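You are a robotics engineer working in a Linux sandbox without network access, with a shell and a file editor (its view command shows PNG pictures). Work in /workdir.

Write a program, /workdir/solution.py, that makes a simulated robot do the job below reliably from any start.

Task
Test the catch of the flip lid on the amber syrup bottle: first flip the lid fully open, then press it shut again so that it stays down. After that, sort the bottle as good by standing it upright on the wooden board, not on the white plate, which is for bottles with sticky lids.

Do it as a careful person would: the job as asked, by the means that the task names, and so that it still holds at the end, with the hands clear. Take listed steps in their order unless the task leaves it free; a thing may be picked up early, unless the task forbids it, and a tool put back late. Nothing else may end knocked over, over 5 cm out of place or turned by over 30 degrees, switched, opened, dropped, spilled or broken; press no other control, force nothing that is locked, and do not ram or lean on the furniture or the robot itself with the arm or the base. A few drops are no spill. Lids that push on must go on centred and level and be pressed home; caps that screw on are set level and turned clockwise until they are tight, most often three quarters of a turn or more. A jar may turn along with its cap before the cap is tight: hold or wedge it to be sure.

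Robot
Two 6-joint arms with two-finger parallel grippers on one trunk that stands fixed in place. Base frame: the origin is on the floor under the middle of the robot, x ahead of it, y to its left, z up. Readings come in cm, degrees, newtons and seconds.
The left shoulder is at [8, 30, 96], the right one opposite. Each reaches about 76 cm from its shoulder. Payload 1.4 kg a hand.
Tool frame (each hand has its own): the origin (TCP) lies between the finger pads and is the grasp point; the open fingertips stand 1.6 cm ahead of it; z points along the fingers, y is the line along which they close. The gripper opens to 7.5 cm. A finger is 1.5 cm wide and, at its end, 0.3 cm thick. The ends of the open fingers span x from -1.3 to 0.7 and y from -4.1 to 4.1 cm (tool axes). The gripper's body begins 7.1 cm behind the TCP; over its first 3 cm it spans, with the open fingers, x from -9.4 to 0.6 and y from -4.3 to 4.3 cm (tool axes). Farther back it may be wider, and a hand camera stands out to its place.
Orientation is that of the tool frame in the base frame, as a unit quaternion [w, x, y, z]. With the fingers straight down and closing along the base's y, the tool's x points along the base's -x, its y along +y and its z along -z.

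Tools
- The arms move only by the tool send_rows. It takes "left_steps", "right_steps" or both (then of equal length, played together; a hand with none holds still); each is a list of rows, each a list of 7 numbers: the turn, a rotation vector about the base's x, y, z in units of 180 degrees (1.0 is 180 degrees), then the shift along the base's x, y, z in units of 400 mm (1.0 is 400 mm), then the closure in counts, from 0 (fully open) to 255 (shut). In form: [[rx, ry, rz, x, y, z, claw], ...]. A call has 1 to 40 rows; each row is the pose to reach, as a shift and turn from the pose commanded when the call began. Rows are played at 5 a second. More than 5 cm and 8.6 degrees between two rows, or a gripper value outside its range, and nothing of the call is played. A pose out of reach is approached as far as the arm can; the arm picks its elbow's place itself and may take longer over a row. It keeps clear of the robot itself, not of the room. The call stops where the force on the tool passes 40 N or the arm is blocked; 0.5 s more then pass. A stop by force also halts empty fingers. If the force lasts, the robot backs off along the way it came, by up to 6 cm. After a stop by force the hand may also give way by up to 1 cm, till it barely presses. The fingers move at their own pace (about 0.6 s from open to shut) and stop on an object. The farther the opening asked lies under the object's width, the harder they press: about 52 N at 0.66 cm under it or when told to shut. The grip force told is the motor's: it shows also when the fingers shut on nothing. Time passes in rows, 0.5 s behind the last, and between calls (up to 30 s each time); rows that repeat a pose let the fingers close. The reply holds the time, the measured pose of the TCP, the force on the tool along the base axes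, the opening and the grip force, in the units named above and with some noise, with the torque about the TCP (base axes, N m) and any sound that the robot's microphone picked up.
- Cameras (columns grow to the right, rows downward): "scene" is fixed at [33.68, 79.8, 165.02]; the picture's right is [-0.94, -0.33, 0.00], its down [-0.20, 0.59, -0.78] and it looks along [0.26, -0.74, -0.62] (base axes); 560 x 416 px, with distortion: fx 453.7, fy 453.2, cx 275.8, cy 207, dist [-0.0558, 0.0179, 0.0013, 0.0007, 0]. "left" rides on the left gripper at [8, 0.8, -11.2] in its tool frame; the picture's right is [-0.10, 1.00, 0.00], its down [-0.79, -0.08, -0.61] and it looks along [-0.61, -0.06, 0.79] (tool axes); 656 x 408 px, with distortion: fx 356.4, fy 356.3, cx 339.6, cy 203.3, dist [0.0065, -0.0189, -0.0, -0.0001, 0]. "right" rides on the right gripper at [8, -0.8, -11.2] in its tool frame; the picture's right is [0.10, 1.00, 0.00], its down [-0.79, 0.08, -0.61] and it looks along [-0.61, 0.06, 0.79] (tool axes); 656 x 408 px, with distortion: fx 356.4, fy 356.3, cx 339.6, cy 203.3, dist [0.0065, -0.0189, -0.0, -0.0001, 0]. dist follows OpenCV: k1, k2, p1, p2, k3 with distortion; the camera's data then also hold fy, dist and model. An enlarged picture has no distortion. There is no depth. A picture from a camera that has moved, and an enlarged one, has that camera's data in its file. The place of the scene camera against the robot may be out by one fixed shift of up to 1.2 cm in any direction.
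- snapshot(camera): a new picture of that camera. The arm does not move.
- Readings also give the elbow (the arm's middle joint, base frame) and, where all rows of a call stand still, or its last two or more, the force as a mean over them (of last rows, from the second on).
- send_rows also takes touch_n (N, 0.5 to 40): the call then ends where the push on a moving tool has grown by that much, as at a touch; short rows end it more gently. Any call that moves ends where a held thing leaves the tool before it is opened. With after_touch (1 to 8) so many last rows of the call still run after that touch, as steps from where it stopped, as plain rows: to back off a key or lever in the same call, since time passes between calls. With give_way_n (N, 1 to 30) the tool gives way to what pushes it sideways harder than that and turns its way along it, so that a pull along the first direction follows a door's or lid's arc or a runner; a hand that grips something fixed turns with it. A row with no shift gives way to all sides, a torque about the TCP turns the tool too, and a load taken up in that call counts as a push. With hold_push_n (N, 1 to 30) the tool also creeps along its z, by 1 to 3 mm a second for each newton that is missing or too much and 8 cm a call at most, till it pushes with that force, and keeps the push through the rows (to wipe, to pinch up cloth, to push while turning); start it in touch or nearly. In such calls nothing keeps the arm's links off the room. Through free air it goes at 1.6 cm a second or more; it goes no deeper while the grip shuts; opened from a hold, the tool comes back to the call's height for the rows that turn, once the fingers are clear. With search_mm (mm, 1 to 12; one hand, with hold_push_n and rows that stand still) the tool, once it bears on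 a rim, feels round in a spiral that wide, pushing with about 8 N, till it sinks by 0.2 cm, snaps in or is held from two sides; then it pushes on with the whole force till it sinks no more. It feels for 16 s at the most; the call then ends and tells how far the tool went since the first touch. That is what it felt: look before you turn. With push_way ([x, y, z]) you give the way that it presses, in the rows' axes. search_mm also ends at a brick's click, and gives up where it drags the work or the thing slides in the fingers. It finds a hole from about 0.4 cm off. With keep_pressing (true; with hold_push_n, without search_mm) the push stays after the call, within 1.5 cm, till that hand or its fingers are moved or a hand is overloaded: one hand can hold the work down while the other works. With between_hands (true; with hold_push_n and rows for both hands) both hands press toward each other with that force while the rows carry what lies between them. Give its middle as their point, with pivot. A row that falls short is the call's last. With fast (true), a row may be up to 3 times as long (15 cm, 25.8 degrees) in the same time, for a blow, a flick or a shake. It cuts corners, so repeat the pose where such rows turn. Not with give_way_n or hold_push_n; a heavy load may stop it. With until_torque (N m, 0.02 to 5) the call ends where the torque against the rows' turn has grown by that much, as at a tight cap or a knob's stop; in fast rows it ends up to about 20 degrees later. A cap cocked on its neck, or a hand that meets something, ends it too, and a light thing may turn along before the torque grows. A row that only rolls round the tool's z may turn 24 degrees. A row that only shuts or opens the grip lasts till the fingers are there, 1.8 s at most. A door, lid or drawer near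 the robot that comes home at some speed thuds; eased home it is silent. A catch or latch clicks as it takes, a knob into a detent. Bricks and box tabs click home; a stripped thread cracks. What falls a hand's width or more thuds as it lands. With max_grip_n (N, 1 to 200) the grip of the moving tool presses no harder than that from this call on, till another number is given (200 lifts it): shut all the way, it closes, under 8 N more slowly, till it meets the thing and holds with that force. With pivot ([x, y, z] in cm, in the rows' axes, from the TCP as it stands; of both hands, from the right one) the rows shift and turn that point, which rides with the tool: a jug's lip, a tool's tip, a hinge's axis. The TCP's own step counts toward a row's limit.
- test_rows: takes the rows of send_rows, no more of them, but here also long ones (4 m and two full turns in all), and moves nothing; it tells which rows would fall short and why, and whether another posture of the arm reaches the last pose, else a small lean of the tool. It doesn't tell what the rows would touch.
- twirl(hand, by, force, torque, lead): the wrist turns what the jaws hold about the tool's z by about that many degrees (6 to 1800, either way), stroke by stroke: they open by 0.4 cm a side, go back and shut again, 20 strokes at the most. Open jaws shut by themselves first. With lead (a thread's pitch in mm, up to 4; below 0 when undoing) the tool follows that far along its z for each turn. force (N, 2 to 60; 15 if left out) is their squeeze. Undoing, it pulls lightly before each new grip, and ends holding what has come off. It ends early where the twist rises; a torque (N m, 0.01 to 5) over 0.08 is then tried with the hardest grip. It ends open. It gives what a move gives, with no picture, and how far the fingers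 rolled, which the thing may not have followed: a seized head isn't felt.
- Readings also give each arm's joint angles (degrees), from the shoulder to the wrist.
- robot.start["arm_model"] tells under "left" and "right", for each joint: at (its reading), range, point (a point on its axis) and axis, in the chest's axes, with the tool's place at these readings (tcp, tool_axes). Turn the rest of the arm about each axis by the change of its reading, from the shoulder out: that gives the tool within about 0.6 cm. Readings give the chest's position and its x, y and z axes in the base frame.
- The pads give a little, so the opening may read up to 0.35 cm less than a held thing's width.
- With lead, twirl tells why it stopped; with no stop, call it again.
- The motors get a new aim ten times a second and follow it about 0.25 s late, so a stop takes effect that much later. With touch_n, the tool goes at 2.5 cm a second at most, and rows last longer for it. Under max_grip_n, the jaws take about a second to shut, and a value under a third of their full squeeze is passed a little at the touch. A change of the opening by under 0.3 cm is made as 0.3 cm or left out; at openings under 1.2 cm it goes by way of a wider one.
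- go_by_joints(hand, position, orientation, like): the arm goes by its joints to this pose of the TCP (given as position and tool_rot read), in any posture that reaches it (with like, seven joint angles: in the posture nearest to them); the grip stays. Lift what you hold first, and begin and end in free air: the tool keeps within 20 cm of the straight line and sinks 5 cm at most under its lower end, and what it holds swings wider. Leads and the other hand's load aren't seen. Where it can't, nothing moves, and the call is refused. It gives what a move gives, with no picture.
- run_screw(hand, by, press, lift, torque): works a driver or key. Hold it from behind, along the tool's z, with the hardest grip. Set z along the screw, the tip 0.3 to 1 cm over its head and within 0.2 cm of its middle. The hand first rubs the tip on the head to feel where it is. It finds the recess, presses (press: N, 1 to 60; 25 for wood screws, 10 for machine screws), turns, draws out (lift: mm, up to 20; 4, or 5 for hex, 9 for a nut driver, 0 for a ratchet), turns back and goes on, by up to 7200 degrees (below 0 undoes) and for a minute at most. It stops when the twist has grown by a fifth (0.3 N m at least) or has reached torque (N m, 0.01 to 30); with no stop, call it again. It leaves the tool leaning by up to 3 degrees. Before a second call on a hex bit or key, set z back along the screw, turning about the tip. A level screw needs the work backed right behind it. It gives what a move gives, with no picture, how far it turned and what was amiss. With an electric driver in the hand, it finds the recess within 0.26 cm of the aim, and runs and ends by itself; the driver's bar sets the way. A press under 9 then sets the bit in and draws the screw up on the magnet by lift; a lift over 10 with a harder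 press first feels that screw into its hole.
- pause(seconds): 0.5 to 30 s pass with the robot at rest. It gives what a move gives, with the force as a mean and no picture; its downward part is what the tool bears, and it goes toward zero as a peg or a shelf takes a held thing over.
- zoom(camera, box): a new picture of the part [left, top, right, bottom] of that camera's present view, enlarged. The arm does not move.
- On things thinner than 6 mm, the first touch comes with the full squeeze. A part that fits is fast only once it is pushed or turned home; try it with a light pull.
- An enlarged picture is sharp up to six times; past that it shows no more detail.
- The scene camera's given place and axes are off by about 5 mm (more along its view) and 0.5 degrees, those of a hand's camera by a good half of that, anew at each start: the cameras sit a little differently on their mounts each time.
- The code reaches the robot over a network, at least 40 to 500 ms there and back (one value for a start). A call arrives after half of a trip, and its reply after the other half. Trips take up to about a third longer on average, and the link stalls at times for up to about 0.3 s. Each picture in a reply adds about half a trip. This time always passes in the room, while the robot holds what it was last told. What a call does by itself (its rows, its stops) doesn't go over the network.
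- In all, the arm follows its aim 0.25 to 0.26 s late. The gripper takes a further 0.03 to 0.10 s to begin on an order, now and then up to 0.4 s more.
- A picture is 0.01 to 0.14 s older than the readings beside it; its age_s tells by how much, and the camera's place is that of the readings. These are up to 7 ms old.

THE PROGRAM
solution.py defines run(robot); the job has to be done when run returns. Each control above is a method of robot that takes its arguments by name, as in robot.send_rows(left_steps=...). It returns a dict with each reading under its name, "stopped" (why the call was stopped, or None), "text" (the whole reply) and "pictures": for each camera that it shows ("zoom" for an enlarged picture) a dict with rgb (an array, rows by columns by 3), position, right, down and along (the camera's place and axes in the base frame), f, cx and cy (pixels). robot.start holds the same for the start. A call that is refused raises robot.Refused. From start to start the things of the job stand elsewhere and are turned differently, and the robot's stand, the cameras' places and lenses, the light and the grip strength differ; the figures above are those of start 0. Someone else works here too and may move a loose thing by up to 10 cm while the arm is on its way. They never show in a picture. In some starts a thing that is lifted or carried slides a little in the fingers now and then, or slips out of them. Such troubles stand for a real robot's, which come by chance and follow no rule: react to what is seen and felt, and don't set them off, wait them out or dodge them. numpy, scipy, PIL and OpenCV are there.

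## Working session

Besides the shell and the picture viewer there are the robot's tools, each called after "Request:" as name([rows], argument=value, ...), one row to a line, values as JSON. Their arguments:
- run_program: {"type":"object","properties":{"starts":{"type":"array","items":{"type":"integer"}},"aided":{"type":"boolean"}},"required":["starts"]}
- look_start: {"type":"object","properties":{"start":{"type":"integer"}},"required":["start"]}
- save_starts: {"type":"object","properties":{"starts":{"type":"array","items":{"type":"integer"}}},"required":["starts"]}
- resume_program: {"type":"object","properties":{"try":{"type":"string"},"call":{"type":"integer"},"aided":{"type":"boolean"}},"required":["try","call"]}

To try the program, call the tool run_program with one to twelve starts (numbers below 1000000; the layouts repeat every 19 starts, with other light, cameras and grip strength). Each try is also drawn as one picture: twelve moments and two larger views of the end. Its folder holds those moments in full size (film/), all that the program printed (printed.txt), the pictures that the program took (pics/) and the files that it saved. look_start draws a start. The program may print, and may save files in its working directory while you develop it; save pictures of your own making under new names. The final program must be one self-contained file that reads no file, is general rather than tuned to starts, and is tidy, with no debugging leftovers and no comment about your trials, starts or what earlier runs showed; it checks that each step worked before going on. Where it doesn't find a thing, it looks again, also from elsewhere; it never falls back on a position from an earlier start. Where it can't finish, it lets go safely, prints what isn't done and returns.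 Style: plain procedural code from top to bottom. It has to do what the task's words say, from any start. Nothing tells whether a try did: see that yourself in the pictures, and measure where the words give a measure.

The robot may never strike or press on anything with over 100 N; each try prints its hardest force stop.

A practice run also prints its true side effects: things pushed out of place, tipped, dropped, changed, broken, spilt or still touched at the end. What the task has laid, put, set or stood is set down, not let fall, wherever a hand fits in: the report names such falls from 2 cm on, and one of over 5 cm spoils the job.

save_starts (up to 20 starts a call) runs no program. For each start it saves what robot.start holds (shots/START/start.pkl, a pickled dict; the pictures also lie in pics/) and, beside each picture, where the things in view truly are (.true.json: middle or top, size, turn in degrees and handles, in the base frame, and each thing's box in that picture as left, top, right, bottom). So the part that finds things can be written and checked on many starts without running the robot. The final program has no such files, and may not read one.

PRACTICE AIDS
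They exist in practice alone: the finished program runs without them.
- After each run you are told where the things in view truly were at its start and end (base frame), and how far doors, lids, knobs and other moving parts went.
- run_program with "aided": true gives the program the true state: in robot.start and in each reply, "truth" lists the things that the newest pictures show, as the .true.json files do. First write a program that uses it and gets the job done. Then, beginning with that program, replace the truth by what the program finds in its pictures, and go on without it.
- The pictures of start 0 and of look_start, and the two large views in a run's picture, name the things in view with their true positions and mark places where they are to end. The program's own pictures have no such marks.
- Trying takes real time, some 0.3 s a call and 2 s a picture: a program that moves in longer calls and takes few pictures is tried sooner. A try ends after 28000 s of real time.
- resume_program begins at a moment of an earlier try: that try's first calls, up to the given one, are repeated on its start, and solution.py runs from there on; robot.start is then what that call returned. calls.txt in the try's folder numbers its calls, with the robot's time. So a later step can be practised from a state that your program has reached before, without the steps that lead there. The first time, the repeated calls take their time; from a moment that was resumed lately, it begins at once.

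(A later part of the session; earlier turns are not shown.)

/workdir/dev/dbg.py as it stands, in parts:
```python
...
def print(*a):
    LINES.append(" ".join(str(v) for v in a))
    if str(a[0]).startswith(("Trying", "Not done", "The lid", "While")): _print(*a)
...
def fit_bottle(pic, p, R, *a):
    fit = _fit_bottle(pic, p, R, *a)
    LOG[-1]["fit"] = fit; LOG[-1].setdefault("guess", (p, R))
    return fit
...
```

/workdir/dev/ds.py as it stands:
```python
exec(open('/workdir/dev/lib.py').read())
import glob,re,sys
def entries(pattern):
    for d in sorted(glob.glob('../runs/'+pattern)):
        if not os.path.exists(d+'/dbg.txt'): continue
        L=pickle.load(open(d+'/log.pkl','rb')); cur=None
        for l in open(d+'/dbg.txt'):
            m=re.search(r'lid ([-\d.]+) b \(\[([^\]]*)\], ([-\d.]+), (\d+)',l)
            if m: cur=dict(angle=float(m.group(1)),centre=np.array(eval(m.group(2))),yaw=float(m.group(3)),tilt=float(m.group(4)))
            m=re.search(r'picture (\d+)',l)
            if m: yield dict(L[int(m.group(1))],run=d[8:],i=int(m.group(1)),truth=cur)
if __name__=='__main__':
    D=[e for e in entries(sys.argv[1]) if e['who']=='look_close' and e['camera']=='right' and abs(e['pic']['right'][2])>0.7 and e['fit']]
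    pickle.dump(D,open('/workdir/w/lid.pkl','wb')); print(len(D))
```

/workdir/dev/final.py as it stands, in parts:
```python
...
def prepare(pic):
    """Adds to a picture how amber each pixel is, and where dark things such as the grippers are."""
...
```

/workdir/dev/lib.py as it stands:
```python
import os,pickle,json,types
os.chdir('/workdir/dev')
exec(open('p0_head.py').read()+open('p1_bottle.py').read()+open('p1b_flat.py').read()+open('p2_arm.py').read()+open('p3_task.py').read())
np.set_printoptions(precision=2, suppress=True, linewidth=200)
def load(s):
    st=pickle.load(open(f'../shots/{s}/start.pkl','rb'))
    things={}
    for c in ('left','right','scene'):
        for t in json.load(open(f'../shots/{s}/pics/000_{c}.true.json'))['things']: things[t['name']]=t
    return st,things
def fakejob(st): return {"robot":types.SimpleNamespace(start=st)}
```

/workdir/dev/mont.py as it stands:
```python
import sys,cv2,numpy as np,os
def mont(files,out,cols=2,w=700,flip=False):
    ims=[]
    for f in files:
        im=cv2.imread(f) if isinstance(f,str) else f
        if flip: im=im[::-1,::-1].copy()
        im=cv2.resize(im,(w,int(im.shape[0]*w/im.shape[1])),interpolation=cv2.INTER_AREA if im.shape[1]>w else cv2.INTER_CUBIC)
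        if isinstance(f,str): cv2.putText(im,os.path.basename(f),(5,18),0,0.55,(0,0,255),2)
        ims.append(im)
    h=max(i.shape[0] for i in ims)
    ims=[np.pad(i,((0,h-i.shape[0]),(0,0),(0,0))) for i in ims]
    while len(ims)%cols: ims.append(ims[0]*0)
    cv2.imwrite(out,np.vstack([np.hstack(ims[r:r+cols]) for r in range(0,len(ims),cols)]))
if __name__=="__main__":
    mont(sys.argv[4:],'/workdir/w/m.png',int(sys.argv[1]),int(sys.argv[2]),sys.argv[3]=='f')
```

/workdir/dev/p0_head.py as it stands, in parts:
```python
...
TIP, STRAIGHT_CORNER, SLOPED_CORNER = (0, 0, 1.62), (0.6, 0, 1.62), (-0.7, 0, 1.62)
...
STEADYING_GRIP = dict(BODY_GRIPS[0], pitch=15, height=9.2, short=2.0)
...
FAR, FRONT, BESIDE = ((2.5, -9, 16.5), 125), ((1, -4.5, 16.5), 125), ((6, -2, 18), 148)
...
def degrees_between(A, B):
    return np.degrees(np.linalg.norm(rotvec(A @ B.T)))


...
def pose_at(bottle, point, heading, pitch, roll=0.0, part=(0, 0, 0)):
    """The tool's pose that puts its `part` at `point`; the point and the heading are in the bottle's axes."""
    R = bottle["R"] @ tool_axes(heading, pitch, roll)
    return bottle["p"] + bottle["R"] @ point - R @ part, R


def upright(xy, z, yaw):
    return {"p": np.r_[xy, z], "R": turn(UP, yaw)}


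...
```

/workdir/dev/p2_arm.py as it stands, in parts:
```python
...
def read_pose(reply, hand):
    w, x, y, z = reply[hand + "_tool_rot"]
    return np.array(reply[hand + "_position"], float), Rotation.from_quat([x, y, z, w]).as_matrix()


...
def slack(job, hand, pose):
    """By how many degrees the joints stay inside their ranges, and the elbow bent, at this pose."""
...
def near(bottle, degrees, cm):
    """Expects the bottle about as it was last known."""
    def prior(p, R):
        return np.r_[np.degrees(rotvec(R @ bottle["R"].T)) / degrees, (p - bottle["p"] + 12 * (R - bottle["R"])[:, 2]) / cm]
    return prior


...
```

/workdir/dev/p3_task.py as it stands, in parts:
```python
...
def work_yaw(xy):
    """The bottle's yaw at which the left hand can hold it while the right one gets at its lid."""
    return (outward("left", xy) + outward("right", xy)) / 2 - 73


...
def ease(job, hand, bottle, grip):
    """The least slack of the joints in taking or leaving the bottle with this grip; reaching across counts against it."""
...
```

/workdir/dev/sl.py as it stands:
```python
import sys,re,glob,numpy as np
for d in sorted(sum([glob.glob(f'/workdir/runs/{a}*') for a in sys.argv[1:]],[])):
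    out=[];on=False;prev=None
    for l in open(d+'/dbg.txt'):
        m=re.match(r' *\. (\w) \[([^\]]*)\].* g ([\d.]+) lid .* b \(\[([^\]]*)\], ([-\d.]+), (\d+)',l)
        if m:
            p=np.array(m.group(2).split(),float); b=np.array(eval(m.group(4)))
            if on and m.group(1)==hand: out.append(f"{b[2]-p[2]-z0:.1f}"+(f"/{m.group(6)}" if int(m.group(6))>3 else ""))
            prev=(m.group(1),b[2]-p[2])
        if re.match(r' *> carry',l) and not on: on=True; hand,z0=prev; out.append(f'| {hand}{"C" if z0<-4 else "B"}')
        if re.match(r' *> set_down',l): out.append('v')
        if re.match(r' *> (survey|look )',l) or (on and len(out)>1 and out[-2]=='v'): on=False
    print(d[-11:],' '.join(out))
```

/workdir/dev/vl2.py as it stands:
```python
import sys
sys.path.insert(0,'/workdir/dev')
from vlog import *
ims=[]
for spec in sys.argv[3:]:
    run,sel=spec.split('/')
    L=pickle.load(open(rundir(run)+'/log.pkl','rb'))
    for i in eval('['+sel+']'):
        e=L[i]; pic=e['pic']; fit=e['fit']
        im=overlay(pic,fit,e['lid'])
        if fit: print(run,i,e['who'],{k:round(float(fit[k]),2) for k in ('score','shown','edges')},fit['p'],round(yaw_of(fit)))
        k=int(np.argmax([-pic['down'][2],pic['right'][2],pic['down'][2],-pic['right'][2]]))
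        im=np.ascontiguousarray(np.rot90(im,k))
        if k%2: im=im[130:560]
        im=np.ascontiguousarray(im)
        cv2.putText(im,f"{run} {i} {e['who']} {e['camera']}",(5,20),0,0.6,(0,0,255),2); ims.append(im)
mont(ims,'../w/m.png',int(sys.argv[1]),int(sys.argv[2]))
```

```bash
cd /workdir/dev && n=$(grep -n "left the tool" ../runs/015_start14/dbg.txt | head -1 | cut -d: -f1); sed -n "$((n-45)),$((n+50))p" ../runs/015_start14/dbg.txt | cut -c1-190 | sed 's/ lid -\?0.0//'
```

```text
   picture 15 left
  < slide_in_hand 0.0 
 . l [ 45.09  -7.95 108.53] lag [ 0.21 -0.34  4.31] F [-3.9, 5.2, -4.3] g 3.73 b ([47.0, -7.2, 98.3], -147.0, 4) 
 > hold_up t=70.0
  > slide_in_hand t=70.0
   picture 16 left
  < slide_in_hand 0.0 
 . l [ 45.92  -7.45 108.64] lag [ 0.12 -0.3   3.18] F [-4.7, 9.3, -3.6] g 3.73 b ([49.0, -6.8, 98.9], -121.0, 8) 
 > hold_up t=72.3
  > slide_in_hand t=72.3
   picture 17 left
  < slide_in_hand 0.0 
> set_down t=72.3
 . l [ 45.94  -7.73 106.97] lag [ 0.07  0.13 -1.2 ] F [-1.8, 4.7, 0.4] g 3.71 b ([49.3, -7.2, 97.6], -120.0, 8) 
. l [ 45.96  -7.83 107.11] lag [ 0.05 -0.11  0.28] F [-1.3, 0.6, -2.1] g 3.71 b ([49.3, -7.2, 97.6], -120.0, 8) 
. l [ 45.97  -7.78 107.1 ] lag [ 0.04 -0.16  0.29] F [-1.3, 2.8, -1.9] g 4.43 b ([50.3, -7.0, 97.4], -118.0, 1) 
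. l [ 45.99  -7.81 107.12] lag [ 0.02 -0.13  0.27] F [1.3, 0.3, -0.2] g 7.51 b ([50.3, -6.8, 97.3], -119.0, 0) 
. l [ 39.04  -7.84 108.61] lag [0.02 0.1  0.43] F [2.7, -3.8, -0.8] g 7.51 b ([50.3, -6.8, 97.3], -119.0, 0) 
. l [ 34.05  -6.61 113.63] lag [ 0.12 -0.02 -0.21] F [-3.1, 6.5, -6.7] g 7.51 b ([50.3, -6.8, 97.3], -119.0, 0) 
> survey t=83.8
 . l [ 27.96  29.82 109.66] lag [0.04 0.18 0.34] F [-1.6, -2.1, -2.4] g 7.51 b ([50.3, -6.8, 97.3], -119.0, 0) 
 picture 18 scene
< survey [50.76 -8.13 89.  ] yaw -118 up [0. 0.]  board [58.5 15. ] 52 0.94 plate [ 49. -43.] 0 0.98 edge 33.5
> plan_shift t=87.1
< plan_shift left {'heading': 76, 'pitch': 6, 'height': 15.8, 'short': 0.0, 'width': 3.7, 'spare': 1.0} [46.  -7.5 89. ] yaw -80 up [0. 0.]  
> take t=87.1
 . l [ 39.84   2.08 101.87] lag [-0.17 -0.1   0.13] F [3.8, -3.4, 3.5] g 7.51 b ([50.3, -6.8, 97.3], -119.0, 0) 
 > look t=92.8
  picture 19 left
 < look [50.44 -8.41 90.43] yaw -120 up [-0. -0.] score 0.91 shown 1.00 edges 0.730 lean [-0.31  6.51  0.  ]
 . l [ 45.09  -2.92 106.94] lag [-0.   -0.24 -0.41] F [-3.2, 2.4, 1.1] g 7.51 b ([50.3, -6.8, 97.3], -119.0, 0) 
 . l [ 45.08  -3.16 106.52] lag [ 0.   -0.2  -0.32] F [0.0, 0.6, 1.3] g 7.51 b ([50.3, -6.8, 97.3], -119.0, 0) 
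 > look_close t=96.1
  picture 20 left
 < look_close [49.92 -7.47 91.51] yaw -121 up [0. 0.] score 0.78 shown 0.48 edges 0.610 lean [0.12 6.15 0.02]
 . l [ 49.73  -7.44 107.35] lag [ 0.19 -0.22 -0.37] F [-4.2, 4.1, -1.8] g 7.51 b ([50.3, -6.8, 97.3], -119.0, 0) 
 . l [ 49.61  -7.61 107.3 ] lag [ 0.31 -0.05 -0.32] F [-3.5, 2.5, 0.3] g 3.73 b ([50.4, -6.8, 97.3], -119.0, 1) 
< take [49.92 -7.47 91.51] yaw -121 up [0. 0.] score 0.78 shown 0.48 edges 0.610 
> check_way t=100.8
 picture 21 scene
> carry t=100.8
 > hold_up t=100.8
  > slide_in_hand t=100.8
   picture 22 left
  < slide_in_hand 0.0 
  . l [ 49.94  -7.7  114.16] lag [0. 0. 0.] F [0.2, -1.1, -1.4] g 0.0 b ([50.2, -6.7, 97.3], -118.0, 0) ['stopped in row 10 (left hand): the held thing left the tool; the commanded 
Trying again: stopped in row 10 (left hand): the held thing left the tool; the commanded pose is now the measured one
> back_off t=105.0
 . l [ 45.19  -3.32 115.3 ] lag [-0.25  0.33  0.03] F [4.3, -3.9, 0.9] g 0.0 b ([50.2, -6.7, 97.3], -118.0, 0) 
 . l [ 41.2    0.25 113.04] lag [ 0.03 -0.02 -0.37] F [-4.1, 3.8, -5.4] g 0.0 b ([50.2, -6.7, 97.3], -118.0, 0) 
 . l [ 41.18   0.29 113.04] lag [ 0.05 -0.06 -0.37] F [-2.8, 3.1, -3.7] g 7.43 b ([50.2, -6.7, 97.3], -118.0, 0) 
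 . l [ 28.24  30.11 110.08] lag [-0.24 -0.11 -0.08] F [2.6, -0.6, 2.2] g 7.43 b ([50.2, -6.7, 97.3], -118.0, 0) 
> survey t=113.3
 picture 23 scene
< survey [50.74 -8.33 89.  ] yaw -118 up [0. 0.]  board [58.5 15. ] 52 0.94 plate [ 49. -43.] 0 0.98 edge 33.5
> plan_shift t=113.3
< plan_shift right {'heading': 104, 'pitch': 6, 'height': 15.8, 'short': 0.0, 'width': 3.7, 'spare': 1.0} [46.  -7.5 89. ] yaw -80 up [0. 0.]  
> take t=113.3
 . r [ 36.35  -4.62 102.42] lag [-0.15 -0.01 -0.42] F [-0.4, -3.7, -2.2] g 7.47 b ([50.2, -6.7, 97.3], -118.0, 0) 
 > look t=118.4
  picture 24 right
 < look [51.23 -6.79 88.73] yaw -112 up [0. 0.] score 0.87 shown 1.00 edges 0.690 lean [ 2.76 -3.25  0.  ]
 . r [ 43.76  -5.4  104.73] lag [ 0.05 -0.29  0.1 ] F [1.1, 1.3, 1.9] g 7.47 b ([50.2, -6.7, 97.3], -118.0, 0) 
 . r [ 43.81  -5.6  104.61] lag [ 0.04 -0.32  0.3 ] F [2.4, 3.1, 1.2] g 7.47 b ([50.2, -6.7, 97.3], -118.0, 0) 
 > look_close t=121.6
  picture 25 right
 < look_close [51.19 -7.27 88.52] yaw -113 up [0. 0.] score 0.63 shown 0.45 edges 0.570 lean [ 3.06 -3.25 -0.01]
 . r [ 50.94  -7.67 104.16] lag [0.29 0.17 0.24] F [-3.8, -1.3, 1.1] g 7.47 b ([50.2, -6.7, 97.3], -118.0, 0) 
 . r [ 51.19  -7.22 104.54] lag [ 0.24  0.04 -0.01] F [-3.0, -2.2, -2.7] g 7.47 b ([50.2, -6.7, 97.3], -118.0, 0) 
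 . r [ 51.28  -7.19 104.56] lag [ 0.15  0.01 -0.03] F [-1.8, -1.8, -0.1] g 3.67 b ([50.2, -6.7, 97.3], -118.0, 0) 
< take [51.19 -7.27 88.52] yaw -113 up [0. 0.] score 0.63 shown 0.45 edges 0.570 
> check_way t=127.6
 picture 26 scene
> carry t=127.6
 > hold_up t=127.6
  > slide_in_hand t=127.6
   picture 27 right
  < slide_in_hand 0.0 
  . r [ 51.43  -7.13 105.88] lag [0.34 0.09 3.47] F [-0.5, 0.0, -4.7] g 3.67 b ([50.3, -6.7, 98.5], -118.0, 1) 
  > slide_in_hand t=131.5
   picture 28 right
  < slide_in_hand 0.0 
 . r [ 46.59  -7.1  106.7 ] lag [ 0.18 -0.01  3.48] F [4.3, 3.0, -2.8] g 3.69 b ([45.2, -6.8, 99.5], -85.0, 2) 
 > hold_up t=134.0
  > slide_in_hand t=134.0
   picture 29 right
  < slide_in_hand 0.0 
> set_down t=134.0
 . r [ 45.94  -7.51 104.44] lag [-0.35 -0.31 -1.57] F [1.9, 0.8, 3.4] g 3.67 b ([44.5, -7.3, 97.4], -87.0, 2) 
. r [ 45.95  -7.53 104.5 ] lag [-0.06 -0.09  0.01] F [-1.3, 1.0, -3.1] g 3.67 b ([44.5, -7.3, 97.4], -87.0, 2) 
. r [ 45.97  -7.53 104.48] lag [-0.08 -0.09  0.03] F [0.1, 0.9, -0.5] g 4.37 b ([44.2, -7.3, 97.3], -87.0, 0) 
. r [ 45.98  -7.53 104.49] lag [-0.09 -0.09  0.02] F [-0.1, 0.8, 0.9] g 7.47 b ([44.2, -7.3, 97.3], -87.0, 0) 
. r [ 39.94 -10.45 106.53] lag [-0.37 -0.13 -0.47] F [3.1, 1.7, 1.1] g 7.47 b ([44.2, -7.3, 97.3], -87.0, 0) 
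. r [ 36.21 -12.38 112.89] lag [0.05 0.13 0.18] F [-1.3, 0.7, -1.3] g 7.47 b ([44.2, -7.3, 97.3], -87.0, 0) 
> survey t=145.2
 . r [ 28.33 -30.25 110.42] lag [-0.33  0.25 -0.42] F [2.8, 1.9, 3.9] g 7.47 b ([44.2, -7.3, 97.3], -87.0, 0) 
```

```bash
cd /workdir/dev && n=$(grep -n "out of reach" ../runs/015_start46/dbg.txt | head -1 | cut -d: -f1); sed -n "$((n-8)),$((n+22))p" ../runs/015_start46/dbg.txt | cut -c1-520; python sl.py 015
```

```text
 . r [ 42.37 -12.97 109.09] lag [-0.27 -0.14  0.33] F [3.9, 1.0, -2.5] g 0.0 lid -0.0 b ([47.7, -6.5, 97.3], -77.0, 0) 
. r [ 42.28 -13.02 109.13] lag [-0.18 -0.09  0.29] F [2.1, 1.2, -1.5] g 7.49 lid -0.0 b ([47.7, -6.5, 97.3], -77.0, 0) 
. r [ 44.07 -14.31 107.86] lag [ 0.15 -0.15 -0.08] F [-3.5, 1.4, 2.0] g 7.49 lid -0.0 b ([47.7, -6.5, 97.3], -77.0, 0) 
. r [ 44.36 -14.43 107.39] lag [ 0.15 -0.2   0.03] F [-3.7, 0.5, 0.3] g 7.49 lid -0.0 b ([47.7, -6.5, 97.3], -77.0, 0) 
> look_close t=138.1
 picture 17 right
< look_close [46.04 -6.75 89.45] yaw -75 up [0. 0.] score 0.91 shown 0.88 edges 0.70 lid 0.00 lean [0.79 4.13 0.04]
. r [ 42.67 -21.11 108.88] lag [-0.27 -0.13  0.02] F [4.6, -0.4, 0.2] g 7.49 lid -0.0 b ([47.7, -6.5, 97.3], -77.0, 0) 
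. r [ 42.6  -21.27 108.62] lag [0. 0. 0.] F [4.9, -1.6, -2.8] g 7.49 lid -0.0 b ([47.7, -6.5, 97.3], -77.0, 0) ['right hand out of reach, approached as far as the arm can: row 1 (row 1: joint 5 at its end (1 is at the shoulder); short by 1.2 cm and 6.0 degrees)']
Trying again: a pose is out of reach
> back_off t=141.0
 . r [ 42.26 -22.07 109.12] lag [0. 0. 0.] F [-0.8, 1.0, -0.6] g 7.49 lid -0.0 b ([47.7, -6.5, 97.3], -77.0, 0) ['right hand out of reach, approached as far as the arm can: row 1 (row 1: joint 5 at its end (1 is at the shoulder); short by 0.5 cm and 0.0 degrees)']
While backing off: a pose is out of reach
 . r [ 42.28 -22.12 108.88] lag [0. 0. 0.] F [3.7, -1.7, -2.6] g 7.49 lid -0.0 b ([47.7, -6.5, 97.3], -77.0, 0) ['right hand out of reach, approached as far as the arm can: row 1 (row 1: joint 5 at its end (1 is at the shoulder); short by 0.4 cm and 6.0 degrees)']
While backing off: a pose is out of reach
 . r [ 42.21 -22.15 108.72] lag [0. 0. 0.] F [3.7, -1.1, -2.0] g 7.49 lid -0.0 b ([47.7, -6.5, 97.3], -77.0, 0) ['right hand out of reach, approached as far as the arm can: row 1 (row 1: joint 5 at its end (1 is at the shoulder); short by 1.2 cm and 6.0 degrees)']
While backing off: a pose is out of reach
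 > set_down t=143.8
  . l [46.98 -4.23 98.41] lag [-0.18  0.07 -1.17] F [-4.1, 1.8, 1.1] g 4.44 lid -0.0 b ([47.7, -6.6, 97.3], -77.0, 1) 
 . l [47.01 -4.26 98.45] lag [ 0.16 -0.18 -0.11] F [-5.7, 2.8, 0.6] g 4.44 lid -0.0 b ([47.8, -6.6, 97.3], -77.0, 1) 
 . l [47.01 -4.28 98.49] lag [ 0.16 -0.16 -0.15] F [-2.8, 1.9, -0.4] g 5.16 lid -0.0 b ([47.7, -6.6, 97.3], -77.0, 0) 
 . l [47.02 -4.28 98.48] lag [ 0.15 -0.16 -0.14] F [-2.5, 1.9, -0.1] g 7.44 lid -0.0 b ([47.7, -6.6, 97.3], -77.0, 0) 
 . l [45.88  2.05 99.74] lag [-0.17  0.3   0.17] F [5.2, -3.0, -0.9] g 7.44 lid -0.0 b ([47.7, -6.6, 97.3], -77.0, 0) 
 . l [ 45.1    5.89 113.07] lag [ 0.1  -0.15 -0.14] F [-6.2, 3.1, -5.7] g 7.44 lid -0.0 b ([47.7, -6.6, 97.3], -77.0, 0) 
 . l [ 28.16  30.05 110.29] lag [-0.16 -0.05 -0.29] F [0.0, -2.8, 0.2] g 7.44 lid -0.0 b ([47.7, -6.6, 97.3], -77.0, 0) 
> survey t=158.3
 . r [ 42.1  -22.12 108.72] lag [0. 0. 0.] F [2.4, -0.1, -2.3] g 7.49 lid -0.0 b ([47.7, -6.6, 97.3], -77.0, 0) ['right hand out of reach, approached as far as the arm can: row 1 (row 1: joint 5 at its end (1 is at the shoulder); short by 1.3 cm and 6.0 degrees)']
Trying again: a pose is out of reach
> back_off t=159.1
 . r [ 42.09 -22.28 108.77] lag [0. 0. 0.] F [2.0, 0.2, -0.9] g 7.49 lid -0.0 b ([47.7, -6.6, 97.3], -77.0, 0) ['right hand out of reach, approached as far as the arm can: row 1 (row 1: joint 5 at its end (1 is at the shoulder); short by 1.2 cm and 0.0 degrees)']
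While backing off: a pose is out of reach
015_start14 | rC -0.1 -0.1 -0.1/4 -0.3/5 v -0.1/5 | lC -0.2 -1.0 -0.9/4 -0.5/8 v -0.1/8 | lC -6.9 -8.0 -5.7 -5.7 -2.8 | rC -0.1 0.1 v 0.2 | lB -5.9 -6.3 -6.3/8 -6.3/12 -6.2/17 v -6.0/14
015_start24 | rC -4.6 -5.8 -7.3 -7.5 -4.4 | lC -0.1 -0.1 -0.2 v -0.0 v | lB v
015_start29 | lB -0.2 -0.2 -0.1 v 0.0 | lB -0.1 -0.2 -0.3 -0.2 -0.2 -0.3 v 0.0
015_start31 | rC -0.2 -0.2 -0.2 -0.1 -0.2 -0.3 -0.3 -0.3 -0.3 v 0.0 | lB -0.1 -0.0 -0.0 0.1 0.1 0.1 0.2 v 0.3
015_start34 | lC -0.3 -0.6 -0.5 -0.3 -0.0/4 v 0.1/4 | lB -0.2 -0.7 -0.6 -1.1 -0.9/5 v -0.6/4 v | lB v
015_start36 | lB -0.2 -0.5 -0.5 -0.6 -0.4 v -0.1 | rB -0.1 -0.0 0.1 0.3 v 0.4 | lC -0.2 -0.1 -0.1 0.0 v 0.1 v | lB | rC -1.1 v
015_start38 | rB -0.2 -0.1 -0.1 -0.3 -0.3 -0.2 -0.8/4 v -0.7/4 | lB -0.1 -0.1 0.0 0.0 -0.1 v -0.1 | lB -0.2 -0.0 0.0 0.1 0.1 0.1 0.2 0.2 v 0.3
015_start41 | rC -0.1 -0.1 v 0.1 | lB -0.2 -0.1 -0.1 -0.2 -0.0 -0.1 -0.1 v 0.0
015_start44 | lC -0.2 -0.3 -0.3 -0.0/4 v 0.2/4 | lB -0.2 -0.1 -0.2 -0.2 -0.2 -0.2 -0.2 -0.3 -0.2 v -0.1
015_start46 | lB -0.1 -0.1 -0.2 -0.2 v -0.2 v | lB v
015_start47 | rC -0.2 -0.3 -0.1 -0.1 0.2 v 0.5/4 v | lB | rC -2.0 v
/015_start7 | rC -4.8 -5.2 -7.8 -7.8 -5.2 | rC -0.3 -0.2 -0.3 -0.2 -0.2 0.0 v 0.2/4 | lC -5.9 -7.4 -7.5 -7.5 -4.1 | rB -0.1 0.1 0.3 0.7 v 0.8 | rC -4.6 -6.2 -8.5 -8.5 -5.5 | lC -0.2 -0.2 -0.2 0.2 v 0.3 | lB -0.1 -0.2 -0.1 -0.2 -0.2 -0.3 -0.8/4 v -0.5
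```

View /workdir/runs/015_start14/film.png

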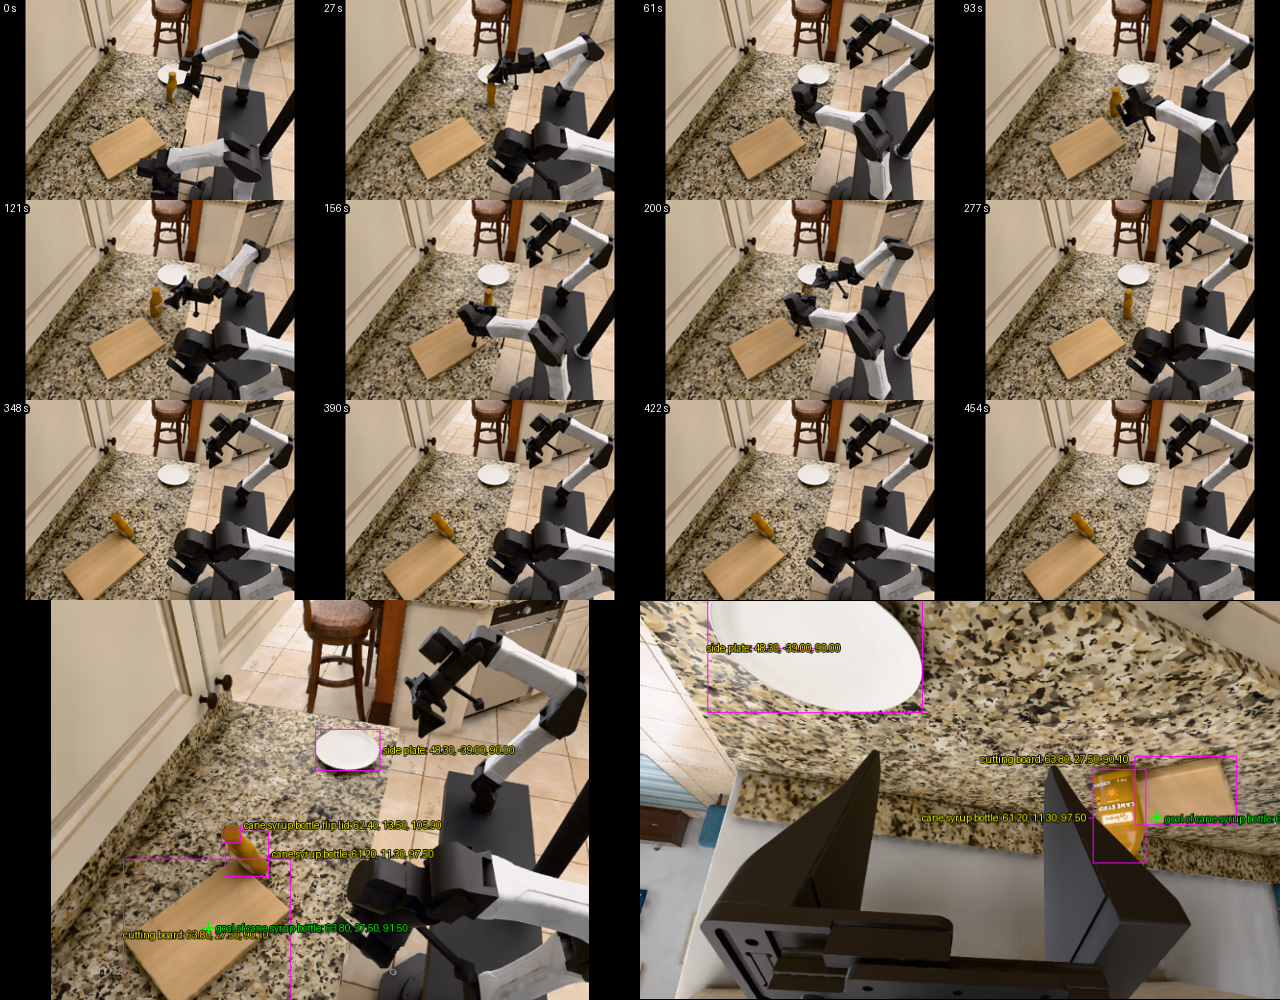

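```bash
cd /workdir/dev && n=$(grep -n "> place_on_board" ../runs/015_start14/dbg.txt | head -1 | cut -d: -f1); sed -n "$((n-8)),$((n+48))p" ../runs/015_start14/dbg.txt | cut -c1-170 | sed 's/ lid -\?0.0//' | grep -v "> slide_in"
```

```text
 . l [44.07 -0.89 98.68] lag [-0.32 -0.14  0.21] F [2.5, 0.2, 1.5] g 7.47 b ([44.2, -7.2, 97.3], -88.0, 0) 
 > look_close t=285.8
  picture 41 left
 < look_close [44.15 -8.85 90.25] yaw -89 up [0. 0.] score 0.79 shown 0.93 edges 0.620 lean [-2.95  7.9   0.01]
 . l [43.64 -8.13 99.24] lag [ 0.24 -0.32  0.02] F [-4.3, 3.4, -0.9] g 7.47 b ([44.2, -7.2, 97.3], -88.0, 0) 
 . l [44.11 -8.36 99.35] lag [ 0.17 -0.27 -0.08] F [-3.1, 3.0, -1.1] g 7.47 b ([44.2, -7.2, 97.3], -88.0, 0) 
 . l [44.07 -8.4  99.35] lag [ 0.21 -0.23 -0.08] F [-4.8, 3.5, 0.1] g 4.54 b ([44.3, -7.3, 97.3], -88.0, 0) 
< take [44.15 -8.85 90.25] yaw -89 up [0. 0.] score 0.79 shown 0.93 edges 0.620 
> place_on_board t=291.4
< place_on_board [58.5  15.   92.45] yaw -16 up [0. 0.]  
> carry t=291.4
 > hold_up t=291.4
   picture 42 left
  < slide_in_hand 0.6997703983573782 
  . l [ 44.39  -8.59 105.33] lag [ 0.21 -0.54  1.68] F [-0.2, -0.5, -3.2] g 3.98 lid 0.1 b ([44.4, -7.0, 97.4], -89.0, 2) 
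   picture 43 left
  < slide_in_hand 0.6997703983573782 
 . l [ 47.76  -3.5  105.71] lag [0.52 0.28 1.65] F [3.8, -3.0, -0.6] g 3.98 b ([47.9, -2.7, 97.4], -72.0, 2) 
 > hold_up t=297.6
   picture 44 left
  < slide_in_hand 0.6997703983573782 
 . l [ 49.95   1.19 105.95] lag [1.83 2.06 1.04] F [2.1, -4.4, 0.6] g 3.98 b ([50.3, 0.8, 97.6], -58.0, 8) 
 > hold_up t=299.6
   picture 45 left
  < slide_in_hand 0.6997703983573782 
 . l [ 54.14   7.48 106.03] lag [1.71 2.31 1.15] F [-0.3, -3.2, 2.7] g 3.98 b ([55.0, 6.3, 97.7], -39.0, 12) 
 > hold_up t=302.0
   picture 46 left
  < slide_in_hand 0.6997703983573782 
 . l [ 56.66  10.42 105.86] lag [2.8  5.34 1.47] F [-6.2, -3.0, -3.1] g 3.98 b ([57.5, 8.4, 97.6], -26.0, 17) 
 > hold_up t=304.1
   picture 47 left
  < slide_in_hand 0.6997703983573782 
> watch_board t=304.1
 . r [ 31.81  -9.44 114.21] lag [ 0.11 -0.14 -0.21] F [0.0, -2.4, -1.8] g 7.45 b ([59.0, 10.9, 97.7], -22.0, 14) 
 picture 48 right
 picture 49 scene
> set_down t=306.8
 . l [ 58.33  12.45 105.75] lag [ 0.06  3.61 -6.06] F [-3.6, -3.5, 6.4] g 3.98 b ([59.7, 11.1, 97.7], -21.0, 14) 
. l [ 58.62  12.46 106.02] lag [ 0.51  0.79 -1.07] F [-5.5, -0.4, 1.3] g 3.98 b ([59.8, 11.2, 97.7], -22.0, 14) 
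. l [ 58.91  13.   105.7 ] lag [ 0.22  0.25 -0.75] F [-4.0, -0.1, 0.8] g 4.68 b ([61.2, 11.2, 97.5], -26.0, 16) 
. l [ 58.96  13.13 105.62] lag [ 0.17  0.12 -0.67] F [-1.2, 0.0, 1.4] g 7.49 b ([61.2, 11.3, 97.5], -26.0, 17) 
. l [ 53.57  16.59 106.41] lag [-0.28  0.01 -0.09] F [5.7, -1.4, 0.2] g 7.49 b ([61.2, 11.3, 97.5], -26.0, 17) 
. l [ 45.06  19.82 104.06] lag [-0.18  0.1   0.59] F [1.3, 0.2, -3.2] g 7.49 b ([61.2, 11.3, 97.5], -26.0, 17) 
> look t=319.6
 picture 50 left
Trying again: the bottle is not standing where it was
> back_off t=319.6
 . r [ 28.42 -30.05 110.23] lag [-0.42  0.05 -0.23] F [2.8, 1.7, 4.1] g 7.45 b ([61.2, 11.3, 97.5], -26.0, 17) 
 . l [ 42.13  21.67 111.62] lag [-0.12  0.05  0.58] F [-2.3, -0.6, -4.0] g 7.49 b ([61.2, 11.3, 97.5], -26.0, 17) 
 . l [ 28.36  29.97 109.68] lag [-0.36  0.03  0.32] F [1.5, -2.6, -0.9] g 7.49 b ([61.2, 11.3, 97.5], -26.0, 17) 
```

```bash
cd /workdir/dev && cat > j1.py <<'EOF'
exec(open('/workdir/dev/lib.py').read())
am,chest,M=pickle.load(open('../runs/015_start46/moves.pkl','rb'))
print(np.array(am['right']['range']).T)
k=[i for i,m in enumerate(M) if 'out of reach' in m[2]['text']][0]
for m in M[k-22:k+4]:
    if 'right' in m[0]: print(np.array(m[2]['right_joint angles']), m[2]['right_position'])
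st,T=load(8); job=fakejob(st)
for xy in ((47,-6),(46,-14),(46,2),(53,-6),(53,-16),(53,3)):
  for off in (-10,0,10):
    b=upright(xy,89,work_yaw(np.array(xy))+off)
    P={'far':pose_at(b,*FAR,0,90,SLOPED_CORNER),'front':pose_at(b,*FRONT,0,90,SLOPED_CORNER),'beside':pose_at(b,*BESIDE,0,90,SLOPED_CORNER),
       'side':pose_at(b,(4.8,3,15),145,10,90,STRAIGHT_CORNER),'sweep':pose_at(b,(-0.9,-0.6,18),145,10,90,STRAIGHT_CORNER),'out':pose_at(b,(6,0,21),135,10,90,TIP),'left':None}
    print(xy,off,{k:round(slack(job,'right',p)) if p else round(ease(job,'left',b,STEADYING_GRIP)) for k,p in P.items()})
EOF
python j1.py
```

```text
[[-148.  -88.    0.    2.  -88.    2. -118.]
 [ 173.  118.    0.  175.   88.  178.  118.]]
[ 14.1   6.6   0.  115.  -17.7  58.6  79.3] [49.19, -6.43, 109.07]
[  0.5   6.    0.  112.3 -14.7  32.   74.3] [47.05, -13.31, 111.84]
[  0.3   5.9   0.  112.4 -14.6  31.7  73.9] [46.92, -13.41, 111.83]
[ -1.5  15.3   0.  120.6 -53.3  15.8  91.2] [44.37, -13.82, 109.16]
[ -1.7  17.1   0.  121.2 -56.3  15.3  93.1] [44.5, -13.94, 108.24]
[ -1.8  17.4   0.  121.2 -55.5  14.9  92.7] [44.51, -13.99, 107.87]
[  0.5  23.5   0.  103.3 -13.4  22.4  64.1] [50.06, -12.72, 104.52]
[  0.9  23.6   0.  103.3 -13.4  22.8  64.2] [50.06, -12.44, 104.48]
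[  1.   23.6   0.  103.3 -13.4  22.8  64.2] [50.03, -12.37, 104.47]
[  1.   23.5   0.  103.1 -13.5  23.3  64.2] [50.24, -12.39, 104.58]
[  8.3  12.4   0.  109.4 -13.   30.6  69.3] [46.01, -7.6, 108.5]
[  8.1  12.2   0.  111.7 -17.5  30.5  69.6] [45.84, -7.72, 108.17]
[ 11.1   3.3   0.  125.  -29.6  46.8  79.8] [45.1, -7.53, 108.62]
[ 11.1   2.4   0.  126.  -30.4  46.7  80.7] [44.72, -7.56, 108.86]
[ 11.1   2.6   0.  127.7 -33.3  46.9  80.6] [44.53, -7.65, 108.37]
[ 11.2   2.6   0.  127.9 -33.8  46.9  80.9] [44.51, -7.61, 108.38]
[ 11.2   2.7   0.  128.2 -33.7  47.   80.9] [44.47, -7.6, 108.08]
[  0.9  -0.2   0.  130.7 -34.7  31.2  80.8] [42.37, -12.97, 109.09]
[  0.8  -0.4   0.  131.  -34.9  31.2  80.9] [42.28, -13.02, 109.13]
[ -2.3  15.8   0.  121.9 -52.2  14.5  89.2] [44.07, -14.31, 107.86]
[ -2.5  16.8   0.  121.7 -52.4  14.4  89.5] [44.36, -14.43, 107.39]
[-13.   15.8   0.  123.1 -64.4   4.2 101.3] [42.67, -21.11, 108.88]
[-13.3  14.7   0.  123.1 -58.2   3.9  96.2] [42.6, -21.27, 108.62]
[-14.6  14.5   0.  123.2 -61.7   2.7  99.5] [42.26, -22.07, 109.12]
[-14.6  13.6   0.  122.9 -55.4   2.6  94.3] [42.28, -22.12, 108.88]
[-14.7  12.4   0.  122.4 -46.9   2.5  87.9] [42.21, -22.15, 108.72]
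(47, -6) -10 {'far': 15, 'front': 24, 'beside': 28, 'side': 35, 'sweep': 38, 'out': 37, 'left': 21}
(47, -6) 0 {'far': 19, 'front': 28, 'beside': 17, 'side': 25, 'sweep': 32, 'out': 34, 'left': 32}
(47, -6) 10 {'far': 26, 'front': 28, 'beside': 7, 'side': 17, 'sweep': 22, 'out': 24, 'left': 34}
(46, -14) -10 {'far': 8, 'front': 16, 'beside': 24, 'side': 31, 'sweep': 39, 'out': 39, 'left': 11}
(46, -14) 0 {'far': 12, 'front': 20, 'beside': 12, 'side': 21, 'sweep': 29, 'out': 29, 'left': 31}
(46, -14) 10 {'far': 19, 'front': 26, 'beside': 3, 'side': 14, 'sweep': 19, 'out': 20, 'left': 32}
(46, 2) -10 {'far': 22, 'front': 28, 'beside': 28, 'side': 38, 'sweep': 37, 'out': 36, 'left': 21}
(46, 2) 0 {'far': 25, 'front': 28, 'beside': 21, 'side': 28, 'sweep': 35, 'out': 38, 'left': 32}
(46, 2) 10 {'far': 28, 'front': 28, 'beside': 11, 'side': 19, 'sweep': 25, 'out': 27, 'left': 34}
(53, -6) -10 {'far': 26, 'front': 28, 'beside': 28, 'side': 34, 'sweep': 39, 'out': 37, 'left': 2}
(53, -6) 0 {'far': 28, 'front': 28, 'beside': 17, 'side': 25, 'sweep': 31, 'out': 33, 'left': 30}
(53, -6) 10 {'far': 28, 'front': 28, 'beside': 7, 'side': 16, 'sweep': 21, 'out': 23, 'left': 32}
(53, -16) -10 {'far': 19, 'front': 28, 'beside': 24, 'side': 31, 'sweep': 38, 'out': 39, 'left': -99}
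(53, -16) 0 {'far': 25, 'front': 28, 'beside': 13, 'side': 21, 'sweep': 27, 'out': 29, 'left': -99}
(53, -16) 10 {'far': 27, 'front': 28, 'beside': 3, 'side': 14, 'sweep': 18, 'out': 20, 'left': 32}
(53, 3) -10 {'far': 28, 'front': 28, 'beside': 28, 'side': 37, 'sweep': 38, 'out': 37, 'left': 14}
(53, 3) 0 {'far': 28, 'front': 28, 'beside': 20, 'side': 27, 'sweep': 33, 'out': 36, 'left': 30}
(53, 3) 10 {'far': 28, 'front': 28, 'beside': 10, 'side': 18, 'sweep': 22, 'out': 26, 'left': 34}
```

```bash
cd /workdir/dev && cat > f4.py <<'EOF'
exec(open('/workdir/dev/ds.py').read().split("if __name__")[0])
from multiprocessing import Pool
def one(e):
    pic=prepare(e['pic']); p,R=e['guess']; b={'p':p,'R':R}
    tcp=read_pose(e['reply'],e['camera'])[0]; h=(tcp-p)@R[:,2]
    f=fit_bottle(pic,p,R,e['lid'],(4,1.1,.5,.2),near(b,(4,4,2),4))
    return dict(run=e['run'],i=e['i'],h=h,dz=tcp[2]-e['truth']['centre'][2],tilt=e['truth']['tilt'],fit=f,slide=f and (tcp-f['p'])@f['R'][:,2]-h,gap=e['reply'][e['camera']+'_finger_gap'],
        tl=f and degrees_between(f['R'],R))
if __name__=='__main__':
    E=[e for e in entries(sys.argv[1]) if e['who']=='slide_in_hand']
    out=Pool(2).map(one,E); last=None; line=''
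    for o in out:
        if not last or last['run']!=o['run'] or o['i']-last['i']>3:
            print(line); z0=o['dz']; g0=o['gap']; line=f"{o['run'][9:]:>3} {o['i']:2} {'C' if o['h']>12 else 'B'}"
        f=o['fit']; last=o
        line+=f" | {o['dz']-z0:.1f}>"+(f"{o['slide']:.1f}"+(f" ({f['score']:.2f} {f['edges']:.2f})" if f['edges']<0.42 or f['score']<0.62 else "") if f else "None")+(f" g{o['gap']-g0:.2f}" if abs(o['gap']-g0)>0.06 else "")
    print(line)
EOF
python f4.py '015*'
```

```text
 14  4 C | 0.0>0.3 | 0.1>0.3 | 0.1>0.5 | 0.1>0.3 | 0.3>0.3
 14 13 C | 0.0>0.1 | 0.2>0.1 | 1.0>0.0 | 0.9>0.2 | 0.5>0.0
 14 22 C | 0.0>0.1
 14 27 C | 0.0>0.3 | 0.1>0.4 | -0.1>0.1
 14 42 B | 0.0>0.7 | 5.9>2.6 (0.74 0.27) g-0.56 | 6.3>2.5 (0.75 0.24) g-0.56 | 6.3>2.3 (0.72 0.25) g-0.56 | 6.3>1.9 (0.72 0.25) g-0.56 | 6.2>2.2 (0.74 0.26) g-0.56
 24  4 C | 0.0>0.1
 24  9 C | 0.0>0.0 | 0.1>0.1 | 0.1>-0.0 | 0.2>-0.1
 24 25 B | 0.0>1.1 | 0.2>1.2 | 0.2>1.2 | 0.2>0.3 | 0.6>0.7 | 0.5>0.7 | 0.6>0.7 | 0.5>0.7 | 0.4>0.7
 29  5 B | 0.0>0.2 | 0.2>0.2 | 0.2>0.2 | 0.1>0.3
 29 23 B | 0.0>0.4 | 0.1>0.4 | 0.2>0.4 | 0.3>0.4 | 0.2>0.3 | 0.2>0.4 | 0.3>0.4 | 0.3>0.5
 31  6 C | 0.0>-0.1 | 0.2>-0.1 | 0.2>-0.1 | 0.2>-0.1 | 0.1>-0.0 | 0.2>-0.1 | 0.3>-0.1 | 0.3>-0.1 | 0.3>-0.1 | 0.3>-0.1
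 31 32 B | 0.0>0.5 | 0.1>0.5 | 0.0>0.6 | 0.0>0.6 | -0.1>1.0 | -0.1>1.2 | -0.1>0.7 (0.71 0.42) | -0.2>0.8
 34  5 C | 0.0>0.2 | 0.3>0.1 | 0.6>0.3 | 0.5>0.2 | 0.3>0.1 | 0.0>0.5
 34 17 B | 0.0>0.2 | 0.2>0.3 | 0.7>0.2 | 0.6>0.1 | 1.1>0.5 | 0.9>0.7
 34 39 B | 0.0>0.2 | 0.2>0.3 | 0.2>0.2 | 0.1>0.2 | 0.1>0.2 | 0.8>0.9 | 0.8>0.8 | 0.8>1.0
 36  5 B | 0.0>0.4 | 0.2>0.3 | 0.5>0.8 | 0.5>0.7 | 0.6>0.4 | 0.4>0.1
 36 16 B | 0.0>0.0 | 0.1>-0.0 | 0.0>0.2 | -0.1>0.1 | -0.3>0.2
 36 26 C | 0.0>0.2 | 0.2>0.2 | 0.1>0.3 | 0.1>0.3 | -0.0>0.1
 36 45 B | 0.0>0.5 | 0.2>0.6 | 0.2>0.4 | 0.2>0.3 | 0.1>0.2 | -0.0>0.2 | 0.0>0.2 | -0.1>0.1 | -0.1>0.1 | -0.1>0.1
 38  6 B | 0.0>0.2 | 0.2>0.2 | 0.1>0.2 | 0.1>0.1 | 0.3>0.5 | 0.3>0.3 | 0.2>0.5 | 0.8>0.7
 38 19 B | 0.0>0.1 | 0.1>0.2 | 0.1>0.2 | -0.0>0.3 | -0.0>0.3 | 0.1>0.4
 38 39 B | 0.0>1.0 | 0.2>0.4 | 0.0>0.4 | -0.0>0.3 | -0.1>0.3 | -0.1>0.8 (0.74 0.41) | -0.1>0.4 | -0.2>0.3 (0.70 0.41) | -0.2>0.3
 41  4 C | 0.0>-0.2 | 0.1>-0.2 | 0.1>-0.2
 41 20 B | 0.0>0.5 (0.68 0.41) | 0.2>0.0 | 0.1>0.1 (0.67 0.40) | 0.1>0.2 (0.69 0.40) | 0.2>0.5 (0.72 0.40) | 0.0>0.6 | 0.1>0.8 (0.76 0.42) | 0.1>0.7
 44  4 C | 0.0>-0.1 | 0.2>-0.0 | 0.3>0.0 | 0.3>-0.0 | 0.0>-0.1
 44 21 B | 0.0>-0.2 | 0.2>0.6 | 0.1>0.6 (0.69 0.42) | 0.2>-0.5 (0.66 0.41) | 0.2>0.5 (0.68 0.39) | 0.2>0.5 (0.69 0.38) | 0.2>0.3 | 0.2>0.6 (0.72 0.39) | 0.3>0.5 (0.73 0.40) | 0.2>0.6 (0.71 0.39)
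 46  4 B | 0.0>-0.0 | 0.1>-0.0 | 0.1>0.0 | 0.2>-0.1 | 0.2>0.2
 46 21 B | 0.0>0.1 | 0.1>0.1 | 0.2>0.1 | 0.2>0.1 | 0.1>0.2 | 0.0>0.1 | 0.0>0.1 | 0.0>0.0 | -0.1>0.6 | -0.1>0.2 | 0.6>0.5
 47  7 C | 0.0>-0.0 | 0.2>-0.0 | 0.3>-0.1 | 0.1>-0.1 | 0.1>-0.2 | -0.2>-0.3 (0.60 0.54)
 47 28 B | 0.0>1.3 (0.36 0.28) | 0.2>1.9 (0.36 0.23) | 0.2>1.2 (0.36 0.27) | 0.1>0.2 (0.61 0.41) | 0.0>4.5 (0.81 0.36) | -0.0>-0.4 (0.72 0.41) | -0.1>-0.3 | 0.0>-0.3 | -0.0>-1.1 (0.80 0.29) | -0.0>-1.0 (0.80 0.28) | 0.1>-1.6 (0.76 0.29)
  7  4 C | 0.0>-0.2
  7  9 C | 0.0>-0.3 | 0.3>-0.3 | 0.2>-0.3 | 0.3>-0.2 | 0.2>-0.2 | 0.2>-0.2 | -0.0>-0.3
  7 24 C | 0.0>1.0
  7 29 B | 0.0>0.2 | 0.1>0.2 | -0.1>0.4 | -0.3>0.4 | -0.7>0.4
  7 38 C | 0.0>-0.3
  7 43 C | 0.0>0.6 | 0.2>-0.0 | 0.2>0.6 | 0.2>0.8 | -0.2>0.8
  7 60 B | 0.0>0.7 | 0.1>1.1 | 0.2>1.0 | 0.1>0.3 | 0.2>0.5 | 0.2>0.8 | 0.3>0.5 | 0.8>0.6
```

```bash
cd /workdir/dev && python vl2.py 4 400 015:47/28,32,36 015:14/42,43 015:44/24 015:7/24,60 2>&1 | tail -12; sed -n 1,40p vlog.py
```

```text
015:47 28 slide_in_hand {'score': 0.36, 'shown': 0.29, 'edges': 0.28} [46.61 -6.5  87.25] -78
015:47 32 slide_in_hand {'score': 0.81, 'shown': 0.58, 'edges': 0.36} [50.89 -1.08 88.29] -63
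015:47 36 slide_in_hand {'score': 0.8, 'shown': 0.39, 'edges': 0.29} [69.37 25.81 94.4 ] -4
015:14 42 slide_in_hand {'score': 0.78, 'shown': 0.65, 'edges': 0.49} [43.99 -9.09 89.59] -89
015:14 43 slide_in_hand {'score': 0.74, 'shown': 0.66, 'edges': 0.27} [ 45.65 -14.81  94.06] -90
015:44 24 slide_in_hand {'score': 0.66, 'shown': 0.84, 'edges': 0.41} [48.13 -7.68 94.66] -77
015:7 24 slide_in_hand {'score': 0.85, 'shown': 0.36, 'edges': 0.59} [44.16 -7.66 89.2 ] 159
015:7 60 slide_in_hand {'score': 0.73, 'shown': 0.73, 'edges': 0.48} [45.57 -5.07 89.71] -79
import sys,os,glob
exec(open('/workdir/dev/lib.py').read())
from mont import mont
def overlay(pic,fit,angle=0.0):
    pic=prepare(pic); im=pic['rgb'][:,:,::-1].copy()
    if fit:
        m=silhouette(pic,fit['p'],fit['R'],angle if angle is not None else lid_angle(pic,fit['p'],fit['R']))
        cs,_=cv2.findContours(m,cv2.RETR_LIST,cv2.CHAIN_APPROX_NONE)
        for c in cs:
            for q in c[::3,0]: im[q[1],q[0]]=(255,60,0)
    return im
def rundir(n): return glob.glob('/workdir/runs/%03d_start%s' % (int(n.split(':')[0]), n.split(':')[1] if ':' in n else '*'))[0]
if __name__=='__main__':
    L=pickle.load(open(rundir(sys.argv[1])+'/log.pkl','rb'))
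    sel=eval(sys.argv[2]) if len(sys.argv)>2 else range(len(L))
    cols=int(sys.argv[3]) if len(sys.argv)>3 else 3
    ims=[]
    print(len(L))
    for i in sel:
        e=L[i]; pic=e['pic']
        im=overlay(pic,e['fit'],e['lid'])
        k=int(np.argmax([-pic['down'][2],pic['right'][2],pic['down'][2],-pic['right'][2]]))
        im=np.ascontiguousarray(np.rot90(im,k))
        if k%2: im=im[-520:] if k==1 else im[:520]
        im=np.ascontiguousarray(im)
        cv2.putText(im,f"{i} {e['who']} {e['camera']}",(5,20),0,0.6,(0,0,255),2); ims.append(im)
    mont(ims,'../w/m.png',cols,int(sys.argv[4]) if len(sys.argv)>4 else 480)
```

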